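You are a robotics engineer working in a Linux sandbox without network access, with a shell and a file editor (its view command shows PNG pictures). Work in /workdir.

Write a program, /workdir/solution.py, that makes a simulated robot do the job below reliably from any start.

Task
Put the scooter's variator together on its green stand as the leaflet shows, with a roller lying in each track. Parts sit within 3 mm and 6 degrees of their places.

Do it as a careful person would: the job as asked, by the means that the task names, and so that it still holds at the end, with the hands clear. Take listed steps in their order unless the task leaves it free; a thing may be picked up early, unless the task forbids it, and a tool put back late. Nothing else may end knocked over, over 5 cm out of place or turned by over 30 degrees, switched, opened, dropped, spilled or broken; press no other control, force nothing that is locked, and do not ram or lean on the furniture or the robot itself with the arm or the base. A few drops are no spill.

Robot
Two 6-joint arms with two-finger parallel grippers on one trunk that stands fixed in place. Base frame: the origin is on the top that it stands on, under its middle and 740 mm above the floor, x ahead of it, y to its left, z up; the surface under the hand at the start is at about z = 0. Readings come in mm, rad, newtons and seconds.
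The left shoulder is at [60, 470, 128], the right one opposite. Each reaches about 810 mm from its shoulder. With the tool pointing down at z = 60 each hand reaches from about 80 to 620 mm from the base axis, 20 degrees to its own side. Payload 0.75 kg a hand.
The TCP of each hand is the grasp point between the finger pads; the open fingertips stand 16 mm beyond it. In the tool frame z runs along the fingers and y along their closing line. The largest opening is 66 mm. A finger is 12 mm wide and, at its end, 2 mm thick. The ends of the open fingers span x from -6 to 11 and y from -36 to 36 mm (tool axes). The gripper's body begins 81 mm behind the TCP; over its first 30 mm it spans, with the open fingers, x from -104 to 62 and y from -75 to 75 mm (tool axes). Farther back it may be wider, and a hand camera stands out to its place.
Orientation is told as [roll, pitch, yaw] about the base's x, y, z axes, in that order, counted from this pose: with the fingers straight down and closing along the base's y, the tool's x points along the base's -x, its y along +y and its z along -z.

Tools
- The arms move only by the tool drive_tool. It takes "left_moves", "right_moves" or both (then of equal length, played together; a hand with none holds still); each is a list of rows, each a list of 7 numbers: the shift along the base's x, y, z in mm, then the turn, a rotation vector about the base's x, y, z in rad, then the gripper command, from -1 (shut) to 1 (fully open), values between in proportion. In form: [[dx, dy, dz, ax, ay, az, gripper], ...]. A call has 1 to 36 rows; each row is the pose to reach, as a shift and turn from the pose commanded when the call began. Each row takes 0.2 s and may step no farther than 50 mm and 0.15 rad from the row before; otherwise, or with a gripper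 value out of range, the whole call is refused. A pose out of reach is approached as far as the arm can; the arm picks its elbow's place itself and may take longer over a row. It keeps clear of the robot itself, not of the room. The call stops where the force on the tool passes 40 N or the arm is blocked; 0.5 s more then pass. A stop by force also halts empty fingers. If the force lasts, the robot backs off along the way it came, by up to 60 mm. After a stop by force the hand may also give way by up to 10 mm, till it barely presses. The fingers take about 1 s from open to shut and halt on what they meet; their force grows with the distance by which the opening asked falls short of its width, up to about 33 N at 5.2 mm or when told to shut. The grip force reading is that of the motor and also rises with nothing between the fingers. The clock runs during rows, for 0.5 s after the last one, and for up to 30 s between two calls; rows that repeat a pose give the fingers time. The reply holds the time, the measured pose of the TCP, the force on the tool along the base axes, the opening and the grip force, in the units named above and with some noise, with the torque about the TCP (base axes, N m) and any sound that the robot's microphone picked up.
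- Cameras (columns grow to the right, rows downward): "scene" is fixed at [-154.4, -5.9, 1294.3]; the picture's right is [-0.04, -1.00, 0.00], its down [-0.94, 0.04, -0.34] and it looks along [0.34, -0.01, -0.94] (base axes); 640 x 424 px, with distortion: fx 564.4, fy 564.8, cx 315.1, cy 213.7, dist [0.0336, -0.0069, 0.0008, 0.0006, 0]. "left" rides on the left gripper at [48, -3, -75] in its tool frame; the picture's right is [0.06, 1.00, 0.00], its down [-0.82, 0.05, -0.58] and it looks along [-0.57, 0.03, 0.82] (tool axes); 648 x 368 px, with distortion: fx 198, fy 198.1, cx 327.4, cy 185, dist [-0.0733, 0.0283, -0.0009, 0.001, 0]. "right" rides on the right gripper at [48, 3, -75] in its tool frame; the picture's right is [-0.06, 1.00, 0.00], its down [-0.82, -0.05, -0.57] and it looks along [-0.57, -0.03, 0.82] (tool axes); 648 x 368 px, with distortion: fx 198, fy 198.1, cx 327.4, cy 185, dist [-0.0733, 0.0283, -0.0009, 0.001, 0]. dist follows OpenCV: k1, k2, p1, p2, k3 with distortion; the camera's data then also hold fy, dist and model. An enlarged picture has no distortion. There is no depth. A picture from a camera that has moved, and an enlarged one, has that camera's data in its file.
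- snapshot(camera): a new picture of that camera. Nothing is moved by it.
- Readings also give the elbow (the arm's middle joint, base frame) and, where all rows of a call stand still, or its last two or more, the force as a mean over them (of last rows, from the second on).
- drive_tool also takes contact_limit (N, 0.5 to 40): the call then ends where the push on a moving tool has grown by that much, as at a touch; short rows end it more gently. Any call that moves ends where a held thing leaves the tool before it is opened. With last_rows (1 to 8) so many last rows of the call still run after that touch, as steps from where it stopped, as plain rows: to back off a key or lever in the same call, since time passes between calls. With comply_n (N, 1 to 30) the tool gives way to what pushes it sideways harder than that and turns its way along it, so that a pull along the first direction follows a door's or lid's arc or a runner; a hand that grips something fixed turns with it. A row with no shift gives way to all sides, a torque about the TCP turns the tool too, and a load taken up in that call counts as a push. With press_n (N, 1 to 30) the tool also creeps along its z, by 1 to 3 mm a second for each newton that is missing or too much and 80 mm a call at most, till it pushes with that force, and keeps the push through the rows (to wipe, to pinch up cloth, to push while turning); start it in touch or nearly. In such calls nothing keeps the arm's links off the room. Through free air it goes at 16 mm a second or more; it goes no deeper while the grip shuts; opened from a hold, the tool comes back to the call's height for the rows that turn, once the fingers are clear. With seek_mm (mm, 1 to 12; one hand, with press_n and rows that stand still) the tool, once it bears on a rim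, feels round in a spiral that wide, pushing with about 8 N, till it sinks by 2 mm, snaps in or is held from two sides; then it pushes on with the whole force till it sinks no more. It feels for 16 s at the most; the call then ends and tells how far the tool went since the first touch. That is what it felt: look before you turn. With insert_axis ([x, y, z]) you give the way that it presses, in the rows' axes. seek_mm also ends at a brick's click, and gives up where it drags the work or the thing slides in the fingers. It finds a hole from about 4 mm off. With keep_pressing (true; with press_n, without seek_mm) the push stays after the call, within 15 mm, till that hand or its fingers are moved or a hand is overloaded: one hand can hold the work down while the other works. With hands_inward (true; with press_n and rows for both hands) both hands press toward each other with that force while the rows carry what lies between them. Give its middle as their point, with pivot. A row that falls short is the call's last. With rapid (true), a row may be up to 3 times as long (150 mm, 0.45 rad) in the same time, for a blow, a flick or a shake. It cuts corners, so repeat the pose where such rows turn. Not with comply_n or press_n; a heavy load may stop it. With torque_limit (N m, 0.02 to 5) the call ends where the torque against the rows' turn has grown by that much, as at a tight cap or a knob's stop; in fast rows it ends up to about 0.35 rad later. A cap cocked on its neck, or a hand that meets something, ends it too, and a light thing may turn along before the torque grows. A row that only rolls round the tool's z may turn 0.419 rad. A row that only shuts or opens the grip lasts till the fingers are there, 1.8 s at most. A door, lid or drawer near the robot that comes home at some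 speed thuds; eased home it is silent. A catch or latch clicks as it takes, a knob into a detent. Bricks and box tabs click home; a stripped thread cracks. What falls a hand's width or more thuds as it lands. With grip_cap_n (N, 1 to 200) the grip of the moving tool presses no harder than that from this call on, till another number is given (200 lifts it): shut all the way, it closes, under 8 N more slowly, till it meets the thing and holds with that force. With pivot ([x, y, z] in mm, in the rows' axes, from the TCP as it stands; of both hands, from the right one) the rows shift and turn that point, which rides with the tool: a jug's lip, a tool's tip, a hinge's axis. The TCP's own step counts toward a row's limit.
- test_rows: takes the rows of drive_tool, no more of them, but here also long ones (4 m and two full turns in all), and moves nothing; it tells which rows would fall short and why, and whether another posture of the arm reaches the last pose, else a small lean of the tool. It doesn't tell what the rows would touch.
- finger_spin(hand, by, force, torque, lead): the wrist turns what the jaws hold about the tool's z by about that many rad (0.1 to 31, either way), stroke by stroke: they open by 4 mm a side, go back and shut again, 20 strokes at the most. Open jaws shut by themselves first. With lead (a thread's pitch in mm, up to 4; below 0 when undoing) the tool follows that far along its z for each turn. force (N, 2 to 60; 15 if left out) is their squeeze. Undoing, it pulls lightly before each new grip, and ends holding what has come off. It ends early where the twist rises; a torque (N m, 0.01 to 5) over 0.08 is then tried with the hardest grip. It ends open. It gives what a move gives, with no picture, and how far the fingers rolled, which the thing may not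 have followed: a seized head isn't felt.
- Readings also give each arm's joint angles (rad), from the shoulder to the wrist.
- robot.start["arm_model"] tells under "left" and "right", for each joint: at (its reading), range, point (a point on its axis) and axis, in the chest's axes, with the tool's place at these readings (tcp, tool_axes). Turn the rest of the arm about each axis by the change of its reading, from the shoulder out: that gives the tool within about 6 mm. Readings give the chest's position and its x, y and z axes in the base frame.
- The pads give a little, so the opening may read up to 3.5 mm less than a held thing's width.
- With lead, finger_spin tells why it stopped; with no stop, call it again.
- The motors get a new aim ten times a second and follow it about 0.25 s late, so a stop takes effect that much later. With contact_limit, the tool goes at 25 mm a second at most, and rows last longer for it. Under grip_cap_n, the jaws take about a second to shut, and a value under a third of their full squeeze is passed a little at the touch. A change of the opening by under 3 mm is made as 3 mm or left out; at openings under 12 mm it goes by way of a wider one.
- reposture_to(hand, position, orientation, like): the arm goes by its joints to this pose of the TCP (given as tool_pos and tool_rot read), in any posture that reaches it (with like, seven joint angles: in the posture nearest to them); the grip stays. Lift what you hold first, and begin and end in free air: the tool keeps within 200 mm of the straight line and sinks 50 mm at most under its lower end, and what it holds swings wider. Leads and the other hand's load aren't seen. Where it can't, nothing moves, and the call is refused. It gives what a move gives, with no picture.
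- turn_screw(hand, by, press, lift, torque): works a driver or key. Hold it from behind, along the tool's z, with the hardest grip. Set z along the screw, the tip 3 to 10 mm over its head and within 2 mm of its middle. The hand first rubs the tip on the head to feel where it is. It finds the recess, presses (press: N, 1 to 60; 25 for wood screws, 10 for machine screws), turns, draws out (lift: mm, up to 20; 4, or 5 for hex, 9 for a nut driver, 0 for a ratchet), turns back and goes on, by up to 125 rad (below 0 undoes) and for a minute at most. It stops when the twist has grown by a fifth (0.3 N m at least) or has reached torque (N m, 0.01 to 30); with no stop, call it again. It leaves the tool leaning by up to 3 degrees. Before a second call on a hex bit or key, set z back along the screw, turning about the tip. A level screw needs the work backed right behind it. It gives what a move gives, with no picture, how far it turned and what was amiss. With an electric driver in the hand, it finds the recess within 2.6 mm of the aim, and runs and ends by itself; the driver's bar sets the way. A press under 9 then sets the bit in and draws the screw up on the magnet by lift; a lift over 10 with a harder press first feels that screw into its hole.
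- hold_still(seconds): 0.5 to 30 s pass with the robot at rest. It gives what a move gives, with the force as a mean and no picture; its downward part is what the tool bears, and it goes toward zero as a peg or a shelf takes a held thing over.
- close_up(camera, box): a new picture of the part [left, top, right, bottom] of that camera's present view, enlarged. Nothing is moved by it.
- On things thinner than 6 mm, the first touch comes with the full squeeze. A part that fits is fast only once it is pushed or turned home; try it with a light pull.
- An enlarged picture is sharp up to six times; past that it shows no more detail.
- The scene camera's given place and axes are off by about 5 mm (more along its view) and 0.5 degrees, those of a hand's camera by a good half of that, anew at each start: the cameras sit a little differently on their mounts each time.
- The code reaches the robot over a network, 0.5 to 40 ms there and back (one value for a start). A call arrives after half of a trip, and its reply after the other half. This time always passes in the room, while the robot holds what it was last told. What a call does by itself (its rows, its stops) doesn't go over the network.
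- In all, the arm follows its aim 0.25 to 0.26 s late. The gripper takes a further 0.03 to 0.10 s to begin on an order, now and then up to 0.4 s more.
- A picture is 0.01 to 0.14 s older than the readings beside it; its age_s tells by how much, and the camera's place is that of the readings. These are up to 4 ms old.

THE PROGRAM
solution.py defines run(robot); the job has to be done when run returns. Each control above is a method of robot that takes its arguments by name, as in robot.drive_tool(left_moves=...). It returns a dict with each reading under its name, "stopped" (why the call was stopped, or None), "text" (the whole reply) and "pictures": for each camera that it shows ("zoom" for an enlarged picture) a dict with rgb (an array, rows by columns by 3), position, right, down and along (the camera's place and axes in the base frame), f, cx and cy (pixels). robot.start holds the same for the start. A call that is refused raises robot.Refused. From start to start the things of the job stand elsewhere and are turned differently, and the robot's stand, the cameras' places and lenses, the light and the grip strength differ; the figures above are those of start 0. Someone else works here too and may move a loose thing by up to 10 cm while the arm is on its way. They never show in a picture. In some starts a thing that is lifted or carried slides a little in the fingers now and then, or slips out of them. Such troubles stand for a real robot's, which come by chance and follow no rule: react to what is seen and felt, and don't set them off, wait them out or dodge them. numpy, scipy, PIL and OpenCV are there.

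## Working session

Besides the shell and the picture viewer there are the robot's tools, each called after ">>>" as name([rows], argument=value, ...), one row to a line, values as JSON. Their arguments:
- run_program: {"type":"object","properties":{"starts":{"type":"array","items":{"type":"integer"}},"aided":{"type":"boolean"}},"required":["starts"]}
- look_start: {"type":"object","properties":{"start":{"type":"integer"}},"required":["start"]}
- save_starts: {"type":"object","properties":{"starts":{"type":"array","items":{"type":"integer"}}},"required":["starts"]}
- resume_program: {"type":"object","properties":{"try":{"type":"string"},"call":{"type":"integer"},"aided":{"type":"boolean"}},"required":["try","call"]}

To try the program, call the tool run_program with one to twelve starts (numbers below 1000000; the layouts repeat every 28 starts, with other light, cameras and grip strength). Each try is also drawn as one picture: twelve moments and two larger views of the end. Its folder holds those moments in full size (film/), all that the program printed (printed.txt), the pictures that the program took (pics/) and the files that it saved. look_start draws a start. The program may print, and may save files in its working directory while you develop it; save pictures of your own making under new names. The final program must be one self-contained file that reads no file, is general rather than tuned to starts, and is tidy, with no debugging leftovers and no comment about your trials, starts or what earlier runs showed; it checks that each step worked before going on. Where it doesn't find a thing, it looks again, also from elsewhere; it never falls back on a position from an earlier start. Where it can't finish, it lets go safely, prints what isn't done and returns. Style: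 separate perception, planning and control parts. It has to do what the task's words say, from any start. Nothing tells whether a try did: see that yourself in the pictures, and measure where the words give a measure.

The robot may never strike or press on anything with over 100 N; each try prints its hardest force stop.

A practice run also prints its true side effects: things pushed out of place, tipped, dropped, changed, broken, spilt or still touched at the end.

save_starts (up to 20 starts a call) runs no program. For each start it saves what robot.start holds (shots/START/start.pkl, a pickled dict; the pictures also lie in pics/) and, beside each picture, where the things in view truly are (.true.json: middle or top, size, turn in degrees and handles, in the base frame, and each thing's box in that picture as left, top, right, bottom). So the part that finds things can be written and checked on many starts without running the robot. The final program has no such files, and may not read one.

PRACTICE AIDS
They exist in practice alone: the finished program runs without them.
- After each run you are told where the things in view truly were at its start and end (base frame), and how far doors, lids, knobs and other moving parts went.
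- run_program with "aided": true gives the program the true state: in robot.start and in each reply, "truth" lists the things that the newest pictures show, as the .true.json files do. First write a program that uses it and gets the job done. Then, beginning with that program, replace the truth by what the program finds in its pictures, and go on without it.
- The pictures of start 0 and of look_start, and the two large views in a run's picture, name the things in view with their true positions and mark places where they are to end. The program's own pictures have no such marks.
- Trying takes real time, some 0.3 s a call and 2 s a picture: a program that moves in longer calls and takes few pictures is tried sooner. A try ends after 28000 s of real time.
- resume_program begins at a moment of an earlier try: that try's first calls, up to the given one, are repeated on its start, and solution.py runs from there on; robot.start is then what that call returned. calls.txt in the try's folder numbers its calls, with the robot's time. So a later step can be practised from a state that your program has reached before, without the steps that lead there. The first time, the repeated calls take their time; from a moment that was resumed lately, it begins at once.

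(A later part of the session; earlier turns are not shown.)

```bash
cd /workdir && ls -la . src dev runs | head -100 && wc -l src/*.py
```

```text
.:
total 116
drwxr-xr-x  8 agent agent  4096 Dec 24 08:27 .
drwxr-xr-x 22 root  root   4096 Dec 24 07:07 ..
drwxr-xr-x  3 agent agent  4096 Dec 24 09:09 dev
drwxr-xr-x  2 agent agent  4096 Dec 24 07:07 pics
drwxr-xr-x 26 agent agent  4096 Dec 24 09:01 runs
drwxr-xr-x 30 agent agent  4096 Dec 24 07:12 shots
-rw-r--r--  1 agent agent 81767 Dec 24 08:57 solution.py
drwxr-xr-x  2 agent agent  4096 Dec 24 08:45 src
drwxr-xr-x  3 agent agent  4096 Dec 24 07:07 start0

dev:
total 120
drwxr-xr-x 3 agent agent 4096 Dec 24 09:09 .
drwxr-xr-x 8 agent agent 4096 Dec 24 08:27 ..
drwxr-xr-x 2 agent agent 4096 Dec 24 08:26 __pycache__
-rw-r--r-- 1 agent agent 1671 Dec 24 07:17 basic.py
-rw-r--r-- 1 agent agent  363 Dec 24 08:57 build.py
-rw-r--r-- 1 agent agent 2108 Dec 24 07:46 calfit.py
-rw-r--r-- 1 agent agent 1227 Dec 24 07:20 draw.py
-rw-r--r-- 1 agent agent 1807 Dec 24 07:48 dynfit.py
-rw-r--r-- 1 agent agent 9835 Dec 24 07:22 geo.py
-rw-r--r-- 1 agent agent  960 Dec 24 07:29 kin.py
-rw-r--r-- 1 agent agent 1192 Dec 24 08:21 lib.py
-rw-r--r-- 1 agent agent  769 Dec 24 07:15 mont.py
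-rw-r--r-- 1 agent agent 2567 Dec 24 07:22 pfit.py
-rw-r--r-- 1 agent agent 2877 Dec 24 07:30 pmodel.py
-rw-r--r-- 1 agent agent 1803 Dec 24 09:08 replay.py
-rw-r--r-- 1 agent agent  463 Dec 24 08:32 t_close.py
-rw-r--r-- 1 agent agent  746 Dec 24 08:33 t_col.py
-rw-r--r-- 1 agent agent 1058 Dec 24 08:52 t_dbg.py
-rw-r--r-- 1 agent agent  826 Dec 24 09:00 t_dbg2.py
-rw-r--r-- 1 agent agent  355 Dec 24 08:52 t_leaf.py
-rw-r--r-- 1 agent agent  873 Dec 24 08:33 t_odd.py
-rw-r--r-- 1 agent agent 2846 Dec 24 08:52 t_plan.py
-rw-r--r-- 1 agent agent 1035 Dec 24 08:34 t_rec.py
-rw-r--r-- 1 agent agent 1388 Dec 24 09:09 t_rerec.py
-rw-r--r-- 1 agent agent 1448 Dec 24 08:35 t_spots.py
-rw-r--r-- 1 agent agent 1392 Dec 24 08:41 t_top.py
-rw-r--r-- 1 agent agent 4936 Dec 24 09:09 tail.py

runs:
total 104
drwxr-xr-x 26 agent agent 4096 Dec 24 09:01 .
drwxr-xr-x  8 agent agent 4096 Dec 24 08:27 ..
drwxr-xr-x  4 agent agent 4096 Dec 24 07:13 003_start0
drwxr-xr-x  4 agent agent 4096 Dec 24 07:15 004_start0
drwxr-xr-x  4 agent agent 4096 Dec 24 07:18 005_start0
drwxr-xr-x  4 agent agent 4096 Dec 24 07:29 006_start0
drwxr-xr-x  4 agent agent 4096 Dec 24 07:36 007_start1
drwxr-xr-x  4 agent agent 4096 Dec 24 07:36 007_start2
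drwxr-xr-x  4 agent agent 4096 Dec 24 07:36 007_start5
drwxr-xr-x  4 agent agent 4096 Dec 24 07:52 008_start1
drwxr-xr-x  4 agent agent 4096 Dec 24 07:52 008_start2
drwxr-xr-x  4 agent agent 4096 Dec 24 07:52 008_start3
drwxr-xr-x  4 agent agent 4096 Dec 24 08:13 009_start0
drwxr-xr-x  4 agent agent 4096 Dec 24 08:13 009_start2
drwxr-xr-x  4 agent agent 4096 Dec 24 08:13 009_start3
drwxr-xr-x  4 agent agent 4096 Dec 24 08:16 010_start2
drwxr-xr-x  4 agent agent 4096 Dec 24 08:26 011_start0
drwxr-xr-x  4 agent agent 4096 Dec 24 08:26 011_start27
drwxr-xr-x  4 agent agent 4096 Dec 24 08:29 012_start0
drwxr-xr-x  4 agent agent 4096 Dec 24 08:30 012_start10
drwxr-xr-x  4 agent agent 4096 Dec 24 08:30 012_start14
drwxr-xr-x  4 agent agent 4096 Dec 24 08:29 012_start18
drwxr-xr-x  4 agent agent 4096 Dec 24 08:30 012_start21
drwxr-xr-x  4 agent agent 4096 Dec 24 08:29 012_start27
drwxr-xr-x  4 agent agent 4096 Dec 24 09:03 013_start0
drwxr-xr-x  4 agent agent 4096 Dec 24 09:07 013_start3

src:
total 104
drwxr-xr-x 2 agent agent  4096 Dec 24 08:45 .
drwxr-xr-x 8 agent agent  4096 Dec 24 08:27 ..
-rw-r--r-- 1 agent agent   290 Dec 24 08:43 0_head.py
-rw-r--r-- 1 agent agent  4797 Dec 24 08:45 a_geometry.py
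-rw-r--r-- 1 agent agent  6037 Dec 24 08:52 b_shapes.py
-rw-r--r-- 1 agent agent 10139 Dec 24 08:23 c_vision.py
-rw-r--r-- 1 agent agent 11007 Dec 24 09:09 d_finders.py
-rw-r--r-- 1 agent agent  3857 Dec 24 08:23 e_chain.py
-rw-r--r-- 1 agent agent  3329 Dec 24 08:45 f_calibration.py
-rw-r--r-- 1 agent agent  3617 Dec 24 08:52 g_terrain.py
-rw-r--r-- 1 agent agent 11072 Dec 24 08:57 h_plans.py
-rw-r--r-- 1 agent agent 10043 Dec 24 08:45 i_arm.py
-rw-r--r-- 1 agent agent 13841 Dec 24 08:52 j_job.py
    8 src/0_head.py
  144 src/a_geometry.py
  117 src/b_shapes.py
  189 src/c_vision.py
  188 src/d_finders.py
   79 src/e_chain.py
   67 src/f_calibration.py
   62 src/g_terrain.py
  210 src/h_plans.py
  194 src/i_arm.py
  296 src/j_job.py
 1554 total
```

```bash
cd /workdir && cat src/0_head.py src/a_geometry.py src/b_shapes.py
```

```text
"""Puts a scooter variator together on its stand: boss, six rollers, three slide pieces, ramp plate, collar."""
from collections import namedtuple
from itertools import product

import cv2
import numpy as np
from scipy.spatial import ConvexHull
from scipy.spatial.transform import Rotation
# ----------------------------------------------------------------------------------------------
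# Geometry: poses (4 x 4, mm) and triangle meshes
# ----------------------------------------------------------------------------------------------

X, Y, Z = np.eye(3)


def rot(vector):
    return cv2.Rodrigues(np.array(vector, float))[0]


def rot_z(angle):
    return rot(Z * angle)


def rotvec(matrix):
    return Rotation.from_matrix(matrix[:3, :3]).as_rotvec()


def pose(matrix=np.eye(3), point=(0, 0, 0)):
    result = np.eye(4)
    result[:3, :3], result[:3, 3] = matrix, point
    return result


def shift(x=0., y=0., z=0.):
    return pose(point=(x, y, z))


def inv(a):
    return pose(a[:3, :3].T, -a[:3, :3].T @ a[:3, 3])


def apply(a, points):
    return np.asarray(points, float) @ a[:3, :3].T + a[:3, 3]


def step_pose(step):
    """The pose of a turn (first three numbers) and a shift (last three)."""
    return pose(rot(step[:3]), step[3:6])


def pose_step(a):
    return np.r_[rotvec(a), a[:3, 3]]


def turned(a, matrix):
    """The pose turned about its own origin, by a turn given in the outer axes."""
    return pose(matrix @ a[:3, :3], a[:3, 3])


def unit(v):
    return v / np.maximum(np.linalg.norm(v, axis=-1, keepdims=True), 1e-12)


def swing(a, b):
    """The shortest turn that takes direction a to direction b."""
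    axis = np.cross(a, b)
    return rot(unit(axis) * np.arctan2(np.linalg.norm(axis), np.dot(a, b)))


def angle_between(a, b):
    return np.arctan2(np.linalg.norm(np.cross(a, b)), np.dot(a, b))


def heading(v):
    return np.arctan2(v[1], v[0])


def wrap(angle):
    return (angle + np.pi) % (2 * np.pi) - np.pi


def orthonormal(matrix):
    u, _, vt = np.linalg.svd(matrix)
    return u @ vt


class Mesh:
    """Triangles and the edges between them; `seam` tells edges where solids merge unseen."""

    def __init__(self, solids, seam=None):
        starts = np.cumsum([0] + [len(v) for v, _ in solids])
        self.vertices = np.vstack([v for v, _ in solids]).astype(float)
        self.faces = np.vstack([f + s for (_, f), s in zip(solids, starts)])
        a, b, c = self.vertices[self.faces].transpose(1, 0, 2)
        self.normals = unit(np.cross(b - a, c - a))
        sides = {}
        for k, (p, q, r) in enumerate(self.faces.tolist()):
            for i, j in ((p, q), (q, r), (r, p)):
                sides.setdefault((min(i, j), max(i, j)), []).append(k)
        shared = {e: f for e, f in sides.items() if len(f) == 2}
        edges, pairs = np.array(list(shared)), np.array(list(shared.values()))
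        bend = np.einsum('ij,ij->i', *self.normals[pairs.T])
        keep = bend < 0.9999
        if seam:
            keep &= ~seam(self.vertices[edges].mean(1))
        self.edges, self.pairs, self.sharp = edges[keep], pairs[keep], bend[keep] < 0.94
        self.radius = np.linalg.norm(self.vertices, axis=1).max()


def lathe(profile, n=48, arc=None):
    """Turns an anticlockwise (radius, height) outline about z; arc(radius) may limit the sweep."""
    columns = n + 1 if arc else n
    vertices, faces = [], []
    for i, (r, z) in enumerate(profile):
        angles = np.linspace(*(arc(r) if arc else (0, 2 * np.pi)), n + 1)[:columns]
        vertices += [[r * np.cos(a), r * np.sin(a), z] for a in angles]
        j = (i + 1) % len(profile)
        for k in range(n):
            m = (k + 1) % columns
            if r > 0:
                faces.append([i * columns + k, i * columns + m, j * columns + m])
            if profile[j][0] > 0:
                faces.append([i * columns + k, j * columns + m, j * columns + k])
    if arc:
        for i in range(1, len(profile) - 1):
            faces += [[0, i * columns, (i + 1) * columns], [n, (i + 1) * columns + n, i * columns + n]]
    return np.array(vertices), np.array(faces)


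def tube(outer, inner, length, outer_bevel, inner_bevel):
    h, a, b = length / 2, outer_bevel, inner_bevel
    return lathe([(inner + b, -h), (outer - a, -h), (outer, a - h), (outer, h - a),
                  (outer - a, h), (inner + b, h), (inner, h - b), (inner, b - h)], 40)


def convex(points, turn=0.):
    points = np.array(points, float)
    hull = ConvexHull(points)
    faces = hull.simplices.copy()
    a, b, c = points[faces].transpose(1, 0, 2)
    flipped = np.einsum('ij,ij->i', np.cross(b - a, c - a), hull.equations[:, :3]) < 0
    faces[flipped] = faces[flipped, ::-1]
    return points @ rot_z(turn).T, faces


def block(xs, ys, zs, bevel=0., turn=0.):
    """A box whose top edges may be bevelled."""
    points = [[x, y, z] for x in xs for y in ys for z in (zs[0], zs[1] - bevel)]
    if bevel:
        points += [[x, y, zs[1]] for x in (xs[0] + bevel, xs[1] - bevel)
                   for y in (ys[0] + bevel, ys[1] - bevel)]
    return convex(points, turn)
# ----------------------------------------------------------------------------------------------
# Shapes of the things. The pulley's frame lies on the table under its shaft, x away from the label.
# ----------------------------------------------------------------------------------------------

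BOARD_TOP = 9.2
TRACK_ANGLES = np.radians(np.arange(0, 360, 60))
RIB_ANGLES = np.radians([30, 150, 270])
SHAFT_TOP, RIB_TOP, WEDGE_TOP, TRACK_FLOOR = 84.2, 73.3, 54.2, 45.2
LEAFLET_WIDTH, LEAFLET_SLOPE = 420., 1.75


def pulley_mesh():
    solids = [block((-69.6, 69.6), (-74.6, 74.6), (BOARD_TOP, 19.1)),
              block((-66.6, -55.55), (-35, 35), (18, 19.25)),
              lathe([(20, 28), (51.02, 38.75), (51.02, 42.25), (47, 45.3), (47, 64.65), (46.4, 65.25),
                     (44.75, 65.25), (43.75, 64.25), (43.75, 37), (20, 37)]),
              lathe([(10.77, 30), (15, 30), (15, 54.25), (14, 55.25), (11.77, 55.25), (10.77, 54.25)], 32),
              lathe([(0, 19), (7, 19), (7, SHAFT_TOP - 1.5), (5.5, SHAFT_TOP), (0, SHAFT_TOP)], 32)]
    for angle in RIB_ANGLES:
        solids.append(block((34, 46), (-2, 2), (53, RIB_TOP), 1.4, angle))
        solids.append(block((24, 28.8), (-3.5, 3.5), (53, 58.25), 1.2, angle))
    for angle in TRACK_ANGLES:
        wedge = [[44.2, 0, 37], [44.2, 0, WEDGE_TOP]]
        for tip, z in ((14.75, 37), (14.75, WEDGE_TOP - 1.2), (17.15, WEDGE_TOP)):
            wedge += [[tip, 0, z]] + [[40.6, s * (40.6 - tip) * np.tan(np.pi / 6), z] for s in (-1, 1)]
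        solids.append(convex(wedge, angle + np.pi / 6))
        floor = ((27.1, 36), (27.1, TRACK_FLOOR), (44.2, 53.25), (44.2, 36))
        solids.append(convex([[x, y, z] for y in (-7.36, 7.36) for x, z in floor], angle))
        solids.append(block((11, 27.1), (-7.36, 7.36), (36, TRACK_FLOOR), 0, angle))
    return Mesh(solids)


def slide_mesh():
    """A U that opens along +x, with bevels on top."""
    back = block((-6.05, -1.8), (-5.55, 5.55), (-7.4, 7.4), 1.2)
    legs = [block((-3.1, 6.05), ys, (-7.4, 7.4), 1.2) for ys in ((-5.55, -2.35), (2.35, 5.55))]

    def seam(p):
        return (np.abs(p[:, 0] + 2.45) < 0.7) & (np.abs(p[:, 1]) > 2) & (p[:, 2] < 6.5)
    return Mesh([back, *legs], seam)


def plate_mesh():
    """The origin lies in the underside; the notches are at the ribs' angles."""
    def sweep(start):
        return lambda r: (start + np.arcsin(6.35 / r), start + 2 * np.pi / 3 - np.arcsin(6.35 / r))

    def seam(p):
        from_notch = np.abs(wrap(3 * (np.arctan2(p[:, 1], p[:, 0]) - RIB_ANGLES[0]))) / 3
        return (np.abs(np.hypot(p[:, 0], p[:, 1]) - 28) < 0.5) & (from_notch > 0.22)
    disc = lathe([(7.3, 0), (28.2, 0), (28.2, 2.45), (11.45, 2.45), (11.45, 10.1), (11.05, 10.5), (7.3, 10.5)])
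    wings = [lathe([(27.9, 0), (42.5, 0), (42.5, 2.45), (27.9, 2.45)], 16, sweep(a)) for a in RIB_ANGLES]
    return Mesh([disc, *wings], seam)


def finger_mesh(opening):
    """Both fingers in the hand's frame: the tool's axes, with the origin midway between the tips."""
    def section(side, back):
        return [[x, side * (opening / 2 + y), -back] for x in (-5 - 0.367 * back, 5 + 0.226 * back)
                for y in (-0.14 + 0.103 * back, 1.5 + 0.366 * back)]
    return Mesh([convex(section(side, 0) + section(side, 60)) for side in (-1, 1)])


PULLEY = pulley_mesh()
MESHES = {'boss': Mesh([tube(10.5, 7.25, 38, 0.8, 0.8)]),
          'roller': Mesh([tube(9, 6.3, 14, 0.7, 0.01), tube(6.3, 3.3, 14, 0.01, 0.01)]),
          'slide': slide_mesh(),
          'plate': plate_mesh(),
          'collar': Mesh([tube(12.5, 7.25, 8, 0.4, 0.8)])}
NEEDED = {'plate': 1, 'roller': 6, 'collar': 1, 'slide': 3, 'boss': 1}
RADII = {'plate': 43, 'roller': 11, 'collar': 13, 'slide': 9, 'boss': 20}
RAILS = Mesh([block((-120, 150), (side * 299, side * 311), (0, 29)) for side in (-1, 1)]
             + [block((x - 7, x + 7), (y - 9, y + 9), (0, BOARD_TOP + 2)) for x in (-75, -10) for y in (135, 195, 255)])

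# How each part can lie: its turn, the height of its origin, and the range of yaws that look different.
ON_SIDE = rot(Y * np.pi / 2)
RESTS = {'boss': [(np.eye(3), 19, 1), (ON_SIDE, 10.5, 180)],
         'roller': [(np.eye(3), 7, 1), (ON_SIDE, 9, 180)],
         'collar': [(np.eye(3), 4, 1), (ON_SIDE, 12.5, 180)],
         'plate': [(np.eye(3), 7.8, 120), (np.eye(3), 0, 120)],
         'slide': [(np.eye(3), 7.4, 360), (rot(X * np.pi), 7.4, 360), (ON_SIDE, 6.05, 360), (ON_SIDE.T, 6.05, 360),
                   (rot(X * np.pi / 2), 5.55, 360), (rot(-X * np.pi / 2), 5.55, 360)]}

Part = namedtuple('Part', 'kind pose')

# The leaflet's steps, in order. A part first meets the pulley `entry` mm above its seat.
Seat = namedtuple('Seat', 'kind pose entry')
SEATS = ([Seat('boss', shift(z=44.1), 59.1)]
         + [Seat('roller', pose(rot_z(a)) @ pose(rot(X * np.pi / 2), (24.7, 0, WEDGE_TOP)), 9) for a in TRACK_ANGLES]
         + [Seat('slide', pose(rot_z(a)) @ shift(35.3, 0, 61.6), 19.1) for a in RIB_ANGLES]
         + [Seat('plate', shift(z=63.2), 21), Seat('collar', shift(z=77.7), 10.5)])


def bodies_of(parts):
    return [(PULLEY, np.eye(4))] + [(MESHES[part.kind], part.pose) for part in parts]


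def within(points, xs, ys, margin=0.):
    x, y = np.moveaxis(np.asarray(points)[..., :2], -1, 0)
    return (xs[0] - margin < x) & (x < xs[1] + margin) & (ys[0] - margin < y) & (y < ys[1] + margin)


def on_board(points, margin=0.):
    return within(points, (-120, 150), (-310, 310), margin)


def on_stand(points, margin=0.):
    return within(points, (-70, 70), (-75, 75), margin)


def floors_near(point, margin):
    """The heights of the surfaces that lie within `margin` of a point."""
    radius = np.hypot(*point[:2])
    surfaces = {0.: not on_board(point, -margin), BOARD_TOP: on_board(point, margin) and not on_stand(point, -margin),
                19.1: on_stand(point, margin) and radius > 50 - margin,
                TRACK_FLOOR: radius < 30 + margin, WEDGE_TOP: radius < 45 + margin}
    return [height for height, there in surfaces.items() if there]
```

```bash
cd /workdir && cat src/c_vision.py src/d_finders.py
```

```text
# ----------------------------------------------------------------------------------------------
# Perception: fitting a known shape to the edges in a picture
# ----------------------------------------------------------------------------------------------

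class View:
    """A picture with its lens, the camera's `pose`, and the `covers` (camera frame) that hide things."""

    def __init__(self, picture):
        self.rgb = np.asarray(picture['rgb'])
        self.f = np.array([picture['f'], picture.get('fy', picture['f'])], float)
        self.centre = np.array([picture['cx'], picture['cy']], float)
        self.dist = np.array(picture.get('dist', np.zeros(5)), float)
        axes = np.array([picture[k] for k in ('right', 'down', 'along')]).T
        self.pose = pose(orthonormal(axes), picture['position'])
        self.size = np.array(self.rgb.shape[1::-1])
        self.smooth = cv2.GaussianBlur(np.sqrt(self.rgb.astype(np.float32) + 8) * 16, (0, 0), 0.8)
        self.maps, self.covers = {}, []

    def project(self, points):
        points = np.asarray(points, float)
        x, y = np.moveaxis(points[..., :2] / np.maximum(points[..., 2:], 1e-3), -1, 0)
        k1, k2, p1, p2, _ = self.dist
        r2 = x * x + y * y
        gain = 1 + k1 * r2 + k2 * r2 * r2
        return np.stack([x * gain + 2 * p1 * x * y + p2 * (r2 + 2 * x * x),
                         y * gain + p1 * (r2 + 2 * y * y) + 2 * p2 * x * y], -1) * self.f + self.centre

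    def rays(self, pixels):
        matrix = np.array([[self.f[0], 0, self.centre[0]], [0, self.f[1], self.centre[1]], [0, 0, 1]])
        flat = cv2.undistortPoints(np.array(pixels, float).reshape(-1, 1, 2), matrix, self.dist)[:, 0]
        return unit(np.c_[flat, np.ones(len(flat))])

    def pixels_of(self, points):
        return self.project(apply(inv(self.pose), points))

    def points_at(self, pixels, height):
        """Where the rays through these pixels meet a level plane."""
        rays = self.rays(pixels) @ self.pose[:3, :3].T
        return self.pose[:3, 3] + rays * ((height - self.pose[2, 3]) / np.minimum(rays[:, 2], -1e-3))[:, None]

    def inside(self, pixels, margin=3):
        return np.all((pixels >= margin) & (pixels <= self.size - 1 - margin), axis=-1)

    def sample(self, pixels, image=None):
        grid = np.asarray(pixels, np.float32)
        flat = grid.reshape(len(grid), -1, 2)
        image = self.smooth if image is None else image
        values = cv2.remap(image, flat, None, cv2.INTER_LINEAR, borderMode=cv2.BORDER_REPLICATE)
        return values.reshape(grid.shape[:-1] + image.shape[2:])

    def direction_maps(self, step):
        """How clearly an edge of each of eight directions runs near each cell of a coarser grid."""
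        if step not in self.maps:
            dx, dy = (cv2.Sobel(self.smooth, cv2.CV_32F, *d) / 8 for d in ((1, 0), (0, 1)))
            xx, yy, xy = (dx * dx).sum(2), (dy * dy).sum(2), (dx * dy).sum(2)
            strength = np.clip((np.sqrt(xx + yy) - 1.2) / 5, 0, 1)
            norm = np.hypot(xx - yy, 2 * xy) + 1e-6
            self.maps[step] = []
            for angle in np.arange(8) * np.pi / 4:
                agreement = np.maximum(((xx - yy) * np.cos(angle) + 2 * xy * np.sin(angle)) / norm, 0) ** 2
                spread = cv2.dilate((strength * agreement).astype(np.float32), np.ones((step | 1,) * 2, np.uint8))
                self.maps[step].append(cv2.GaussianBlur(spread, (0, 0), step / 2)[::step, ::step])
        return self.maps[step]


def hidden(points, bodies, slack=0.35):
    """Which points (camera frame) lie behind any of the (mesh, pose) bodies."""
    result = np.zeros(len(points), bool)
    distance = np.linalg.norm(points, axis=1)
    rays = points / distance[:, None]
    for mesh, place in bodies:
        along = rays @ place[:3, 3]
        near = np.nonzero(~result & (place[:3, 3] @ place[:3, 3] - along ** 2 < mesh.radius ** 2))[0]
        if not len(near):
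            continue
        a, b, c = apply(place, mesh.vertices)[mesh.faces].transpose(1, 0, 2)
        normals = mesh.normals @ place[:3, :3].T
        offset = np.einsum('ij,ij->i', normals, a)
        a, b, c, normals, offset = (v[offset < 0] for v in (a, b, c, normals, offset))
        within = np.ones((len(near), len(a)), bool)
        for p, q in ((a, b), (b, c), (c, a)):
            within &= rays[near].astype(np.float32) @ unit(np.cross(p, q)).T.astype(np.float32) <= 1e-6
        i, j = np.nonzero(within)
        i = near[i]
        depth = offset[j] / np.minimum(np.einsum('ij,ij->i', rays[i], normals[j]), -1e-9)
        result[i[(depth > 0) & (depth < distance[i] - slack)]] = True
    return result


def edge_samples(view, mesh, place, covers=(), count=400, outline_only=False):
    """Points on the mesh's visible edges and the edges' directions there, in the mesh's frame."""
    vertices = apply(place, mesh.vertices)
    facing = np.einsum('ij,ij->i', mesh.normals @ place[:3, :3].T, vertices[mesh.faces[:, 0]]) < 0
    first, second = facing[mesh.pairs.T]
    wanted = (first != second) | (mesh.sharp & first & (not outline_only))
    edges = mesh.edges[wanted & np.all(vertices[mesh.edges, 2] > 5, axis=1)]
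    lengths = np.linalg.norm(np.diff(unit(vertices[edges]), axis=1)[:, 0], axis=1) * view.f[0]
    total = np.cumsum(lengths)
    if not len(total):
        return np.zeros((0, 3)), np.zeros((0, 3))
    marks = np.arange(1, total[-1], max(2., total[-1] / (3 * count)))
    k = np.searchsorted(total, marks)
    a, b = mesh.vertices[edges[k].T]
    points = b + (a - b) * ((total[k] - marks) / np.maximum(lengths[k], 1e-9))[:, None]
    seen = apply(place, points)
    keep = np.nonzero(view.inside(view.project(seen)))[0]
    keep = keep[~hidden(seen[keep], [*covers, (mesh, place)])]
    return points[keep], unit(b - a)[keep]


def image_normals(view, place, points, tangents):
    pixels = view.project(apply(place, points))
    along = unit(view.project(apply(place, points + 0.05 * tangents)) - pixels)
    return pixels, along[:, ::-1] * [1, -1]


def nearest_edges(view, pixels, normals, reach, full=8.):
    """For each sample the offset along its normal to the likeliest edge, and that edge's weight."""
    line = pixels[:, None] + np.arange(-reach - 2, reach + 3)[:, None] * normals[:, None]
    along = (normals[:, ::-1] * [1, -1])[:, None]
    colours = sum(view.sample(line + t * along) for t in (-2, 0, 2)) / 3
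    change = np.linalg.norm(colours[:, 2:] - colours[:, :-2], axis=2) / 2
    left, middle, right = change[:, :-2], change[:, 1:-1], change[:, 2:]
    peak = (middle > left) & (middle >= right) & (middle > 1.6)
    fraction = 0.5 * (left - right) / np.minimum(left - 2 * middle + right, -1e-6)
    offsets = np.arange(-reach, reach + 1) + np.clip(fraction, -0.5, 0.5)
    weights = np.minimum(middle * peak / full, 1)
    best = np.arange(len(pixels)), np.argmax(weights * np.exp(-2 * (offsets / reach) ** 2), axis=1)
    return offsets[best], weights[best]


def search_shift(view, mesh, place, radius, covers=(), step=3, centre=(0, 0, 0), samples=None):
    """Swings the pose about the camera, by up to `radius` pixels, to where its edges fit best."""
    points, tangents = samples or edge_samples(view, mesh, place, covers, 120)
    if len(points) < 12:
        return place, 0.
    pixels, normals = image_normals(view, place, points, tangents)
    maps, n = view.direction_maps(step), int(radius // step)
    bins = np.round(np.arctan2(normals[:, 1], normals[:, 0]) * 8 / np.pi).astype(int) % 8
    total = np.zeros((2 * n + 1, 2 * n + 1), np.float32)
    height, width = maps[0].shape
    for (x, y), b in zip(np.round(pixels / step).astype(int).tolist(), bins):
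        x0, x1, y0, y1 = max(x - n, 0), min(x + n + 1, width), max(y - n, 0), min(y + n + 1, height)
        if x0 < x1 and y0 < y1:
            total[y0 - y + n:y1 - y + n, x0 - x + n:x1 - x + n] += maps[b][y0:y1, x0:x1]
    y, x = np.unravel_index(total.argmax(), total.shape)
    middle = apply(place, centre)
    aim = view.rays([view.project(middle) + np.array([x - n, y - n]) * step])[0]
    return pose(swing(middle, aim)) @ place, float(total.max()) / len(points)


Fit = namedtuple('Fit', 'pose score count')


def fit_shape(view, mesh, place, spread, covers=(), reaches=(8, 6, 5, 4, 3, 3), expected=None,
              count=400, outline_only=False):
    """Refines a pose (camera frame) on the picture's edges.

    `spread` is the covariance of the step (turn, shift; own frame) from the `expected` pose.
    The score is the share of the shape's visible edges that the picture confirms.
    """
    expected = place if expected is None else expected
    prior = np.linalg.inv(spread)
    full = 20. if outline_only else 8.
    for k, reach in enumerate(reaches):
        if k % 3 == 0:
            points, tangents = edge_samples(view, mesh, place, covers, count, outline_only)
            if len(points) < 12:
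                return Fit(place, 0., len(points))
        pixels, normals = image_normals(view, place, points, tangents)
        offsets, weights = nearest_edges(view, pixels, normals, reach, full)
        slope = np.stack([np.sum((view.project(apply(place, points + 1e-3 * e)) - pixels) * normals, 1)
                          for e in np.eye(3)], 1) / 1e-3
        jacobian = np.c_[np.cross(points, slope), slope]
        pull = prior @ pose_step(inv(expected) @ place)
        step = np.zeros(6)
        for _ in range(3):
            weighted = jacobian.T * weights / (1 + ((offsets - jacobian @ step) / (0.3 * reach)) ** 2)
            step = np.linalg.solve(weighted @ jacobian + prior, weighted @ offsets - pull)
        place = place @ step_pose(step)
    agreement = np.exp(-0.5 * ((offsets - jacobian @ step) / 0.8) ** 2)
    return Fit(place, float(np.mean(np.minimum(2.5 * weights, 1) * agreement)), len(points))


def spread_of(turn_degrees, shift_mm, axes=np.eye(3)):
    """A covariance for `fit_shape` from deviations along the given axes (columns, own frame)."""
    sigma = np.r_[np.radians(turn_degrees) * np.ones(3), shift_mm * np.ones(3)]
    both = np.kron(np.eye(2), axes)
    return both @ np.diag(sigma ** 2) @ both.T
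# ----------------------------------------------------------------------------------------------
# Perception: finding the fingers, the pulley and the parts. Poses are in the frame of `view.pose`.
# ----------------------------------------------------------------------------------------------

def match(view, mesh, place, spread, search=0., others=(), centre=(0, 0, 0), **options):
    """Fits a shape that is expected at `place`, first looking for it up to `search` mm around."""
    to_camera = inv(view.pose)
    covers = view.covers + [(shape, to_camera @ at) for shape, at in others]
    start = expected = to_camera @ place
    if search:
        radius = search * view.f[0] / max(apply(expected, centre)[2], 20)
        start, _ = search_shift(view, mesh, expected, radius, covers, centre=centre)
        start = pose(expected[:3, :3], apply(start, centre) - expected[:3, :3] @ centre)
    fit = fit_shape(view, mesh, start, spread, covers, expected=expected, **options)
    return fit._replace(pose=view.pose @ fit.pose)


def find_fingers(view, expected, width):
    """The hand's pose in the camera's frame, from the outline of the open fingers."""
    mesh = finger_mesh(width)
    fits = []
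    for depth in np.arange(-9, 10, 3):
        start = shift(z=depth) @ expected
        samples = edge_samples(view, mesh, start, count=100, outline_only=True)
        start, _ = search_shift(view, mesh, start, 0.1 * view.f[0], samples=samples)
        fits.append(fit_shape(view, mesh, pose(expected[:3, :3], start[:3, 3]), spread_of(0.3, 5), expected=expected,
                              reaches=(16, 12, 8, 6, 4, 4, 3, 3, 3), outline_only=True))
    return max(fits, key=lambda fit: fit.score)


def find_stand(view):
    """The middle of the greenest patch of the stand's size on the work top."""
    cell = 4.
    xs, ys = np.meshgrid(np.arange(120, 480, cell), np.arange(-400, 400, cell), indexing='ij')
    grid = np.stack([xs, ys, np.full_like(xs, 19)], -1)
    pixels = view.pixels_of(grid)
    red, green, blue = np.moveaxis(np.log(view.sample(pixels)), -1, 0)
    greenness = np.clip(green - (red + blue) / 2, 0, 0.25) * view.inside(pixels)
    radius = np.hypot(*np.mgrid[-20:21, -20:21]) * cell
    ring = (((radius > 50) & (radius < 75)) - 1.5 * (radius < 35)).astype(np.float32)
    response = cv2.filter2D(greenness.astype(np.float32), -1, ring, borderType=cv2.BORDER_CONSTANT)
    return grid[np.unravel_index(response.argmax(), response.shape)] * [1, 1, 0]


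def find_pulley(view, place, turns=(0,)):
    """The pulley's pose, looked for round a rough place and at each of these turns."""
    centre, to_camera = np.array([0, 0, 50.]), inv(view.pose)
    radius = 35 * view.f[0] / apply(to_camera @ place, centre)[2]
    found = sorted((search_shift(view, PULLEY, to_camera @ place @ pose(rot_z(turn)), radius, view.covers, 5, centre)
                    for turn in turns), key=lambda pair: -pair[1])
    fits = [fit_shape(view, PULLEY, start, spread_of(6, 20), view.covers, (14, 10, 8, 6, 5, 4, 3, 3, 3))
            for start, _ in found[:5]]
    best = max(fits, key=lambda fit: fit.score)
    return best._replace(pose=view.pose @ best.pose)


def find_leaflet(view):
    """The pose of the middle of the leaflet's foot, from the step in brightness along its rim; None if unclear."""
    half, up = LEAFLET_WIDTH / 2, unit(np.array([1, 0, LEAFLET_SLOPE]))
    rim = [(Y * y, up, -X) for y in np.linspace(-half + 8, half - 8, 24)]
    rim += [(Y * half * side + up * s, -side * Y, side * Y) for side in (-1, 1) for s in np.linspace(8, 150, 10)]
    probes = np.array([[point + 4 * inward, point + 4 * outward] for point, inward, outward in rim])
    shifts = np.array(list(product(range(150, 240, 3), range(-100, 101, 3), [0])))
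    whiteness, best = np.log(view.rgb[..., 2] + np.float32(8)), (3., None)
    for turn in np.radians(np.arange(-8, 8.1, 1.6)):
        pixels = view.pixels_of(probes @ rot_z(turn).T + shifts[:, None, None])
        values = view.sample(pixels, whiteness)
        scores = np.sum(np.clip(values[..., 0] - values[..., 1], -0.6, 0.6) * view.inside(pixels).all(-1), axis=1)
        if scores.max() > best[0]:
            best = scores.max(), pose(rot_z(turn), shifts[scores.argmax()])
    return best[1]


def likeness(kind, colours):
    """How much each colour stands out in the way that this kind of part does."""
    red, green, blue = np.moveaxis(np.log(colours + np.float32(8)), -1, 0)
    if kind in ('slide', 'plate'):
        return -(red + green) / 2
    return {'roller': red - green, 'collar': green - blue, 'boss': 1.5 * blue - 0.5 * red}[kind]


def find_spots(view, kind, middle, radius, least=0.12):
    """Places round a point where a small patch has the colour of this kind of part, the clearest first."""
    cell, length, blur, height = {'plate': (4, 29, 4, 20), 'boss': (1, 51, 4, 30)}.get(kind, (1, 35, 3, 14))
    steps = np.arange(-radius, radius + 1, cell)
    grid = np.stack(np.meshgrid(middle[0] + steps, middle[1] + steps, [height], indexing='ij'), -1)[:, :, 0]
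    pixels = view.pixels_of(grid)
    colours = cv2.GaussianBlur(view.rgb.astype(np.float32), (0, 0), 0.7)
    value = likeness(kind, view.sample(pixels, colours))
    value[~view.inside(pixels)] = np.median(likeness(kind, colours))
    background = np.full_like(value, -np.inf)
    for angle in np.arange(12) * np.pi / 12:
        ends = [np.round(length // 2 * (1 + s * np.array([np.cos(angle), np.sin(angle)]))).astype(int) for s in (-1, 1)]
        line = cv2.line(np.zeros((length, length), np.uint8), *(end.tolist() for end in ends), 1)
        background = np.maximum(background, cv2.morphologyEx(value, cv2.MORPH_OPEN, line))
    response = cv2.GaussianBlur(value - background, (0, 0), blur)
    peaks = (response >= cv2.dilate(response, np.ones((21, 21), np.uint8))) & (response > least)
    spots = grid[peaks][np.argsort(-response[peaks])]
    return spots[~hidden(apply(inv(view.pose), spots), view.covers)]


def colour_fit(view, kind, place, covers):
    """How well the part's colour fills its shape and ends at its outline, up to 1; 0 if it is not that part's."""
    mesh, seen = MESHES[kind], inv(view.pose) @ place
    distance, steps = np.linalg.norm(seen[:3, 3]), np.linspace(-1, 1, 35) * (mesh.radius + 4)
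    grid = np.stack(np.meshgrid(steps, steps, [distance]), -1).reshape(-1, 3) @ swing(Z, seen[:3, 3]).T
    pixels = view.project(grid)
    on = hidden(3 * grid, [(mesh, seen)])
    near, around = (cv2.dilate(on.reshape(35, 35).astype(np.uint8), np.ones((n, n), np.uint8)).ravel() for n in (3, 7))
    framed = view.inside(pixels) & ~hidden(grid, view.covers)
    if framed[on].mean() < 0.8:
        return 0.
    shown = framed & ~hidden(grid * (1 - 5 / distance), covers)
    on, off = on & shown, (around > near) & framed
    if on.sum() < 20:
        return 0.
    red, green, blue = np.log(view.sample(pixels, view.rgb) + 8.).T
    if kind == 'boss':
        return 0.8 * (np.percentile(blue[on], 93) > np.median(blue[off]) and np.percentile((red - blue)[on], 10) < 0.3)
    orange = np.mean((red - green > 0.9 * (green - blue))[on]) > 0.25
    if kind in ('roller', 'collar') and orange != (kind == 'roller'):
        return 0.
    value = red - blue if kind in ('roller', 'collar') else -(red + green) / 2
    inner, outer = np.median(value[on]), np.median(value[off])
    level = (inner + outer) / 2
    return float(np.mean(value[on] > level) - np.mean(value[off] > level)) if inner - outer > 0.17 else 0.


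def recognise(view, kind, spot, others=(), known=None):
    """The part of this kind that rests near a spot (or still has about its `known` pose), or None."""
    mesh, to_camera, eye = MESHES[kind], inv(view.pose), view.pose[:3, 3]
    covers = view.covers + [(shape, to_camera @ at) for shape, at in others]
    scale = view.f[0] / np.linalg.norm(spot - eye)
    radius = {'roller': 9, 'slide': 9, 'collar': 14}.get(kind, 22) * scale
    reaches = [max(round(mm * scale), 3) for mm in (2.5, 2, 1.5, 1.2, 0.9, 0.6, 0.4, 0, 0)]

    def at_height(point, height):
        return eye + (point - eye) * (height - eye[2]) / (point[2] - eye[2])

    def located(place):
        found, quality = search_shift(view, mesh, to_camera @ place, radius, covers, max(round(scale), 3))
        return quality, pose(place[:3, :3], at_height((view.pose @ found)[:3, 3], place[2, 3]))

    def refined(place, tilt, sink):
        spread = spread_of([tilt, tilt, 15], [8, 8, sink], place[:3, :3].T)
        return match(view, mesh, place, spread, others=others, reaches=reaches)
    guesses = []
    for (matrix, lift, span), floor in product(RESTS[kind], floors_near(spot, 25)):
        for yaw in np.radians(np.arange(0, span, {'slide': 20, 'roller': 15}.get(kind, 10))):
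            quality, place = located(pose(rot_z(yaw) @ matrix, at_height(spot, floor + lift)))
            if floor in floors_near(place[:3, 3], 7):
                guesses.append((quality, place))
    guesses = sorted(guesses, key=lambda guess: -guess[0])[:24 if kind == 'slide' else 8]
    fits = [refined(place, 1, 0.6) for _, place in guesses + ([] if known is None else [located(known)])]
    rated = []
    for fit in sorted(fits, key=lambda fit: (0.35 - fit.score) * np.sqrt(fit.count))[:4]:
        leaning = refined(fit.pose, 8, 2) if fit.score > 0.3 else fit
        fit = leaning if leaning.score > fit.score + 0.06 else fit
        colour = colour_fit(view, kind, fit.pose, covers) if fit.score > 0.45 else 0
        rated.append(((fit.score - 0.35) * np.sqrt(fit.count) * colour, colour, fit))
    _, colour, fit = max(rated, key=lambda entry: entry[0], default=(0, 0, None))
    return Part(kind, fit.pose) if is_part(colour, fit) else None


def is_part(colour, fit):
    return colour > 0.5 and fit.score + 0.5 * colour > 0.95


def find_held(view, kind, hand, expected):
    """The pose in the hand of a part that the fingers hold about as expected, or None."""
    axes = expected[:3, :3].T
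    starts = [turned(expected, rot(Y * turn)) for turn in ((0,) if kind == 'roller' else (0, -0.15, 0.15))]
    fits = [match(view, MESHES[kind], hand @ start, spread_of([1.5, 6, 3], [3, 0.6, 1.5], axes), search,
                  reaches=(14, 10, 8, 6, 5, 4, 3, 3, 3)) for start in starts for search in (0, 6)]
    best = max(fits, key=lambda fit: fit.score * np.sqrt(fit.count))
    return inv(hand) @ best.pose if best.score > 0.4 else None


def find_seated(view, seat, others):
    """The pose of a part that lies in this seat, or None."""
    spread = spread_of(2, [2, 2, 1.5], seat.pose[:3, :3].T)
    fit = max((match(view, MESHES[seat.kind], seat.pose, spread, search, others) for search in (0, 3)),
              key=lambda fit: fit.score)
    error = inv(seat.pose) @ fit.pose
    keyed = seat.kind in ('slide', 'plate')
    turn = np.linalg.norm(rotvec(error)) if keyed else angle_between(error[:3, 2], Z)
    fits = fit.score > 0.4 and np.linalg.norm(error[:3, 3]) < 2.5 and turn < np.radians(5.5)
    return fit.pose if fits else None
```

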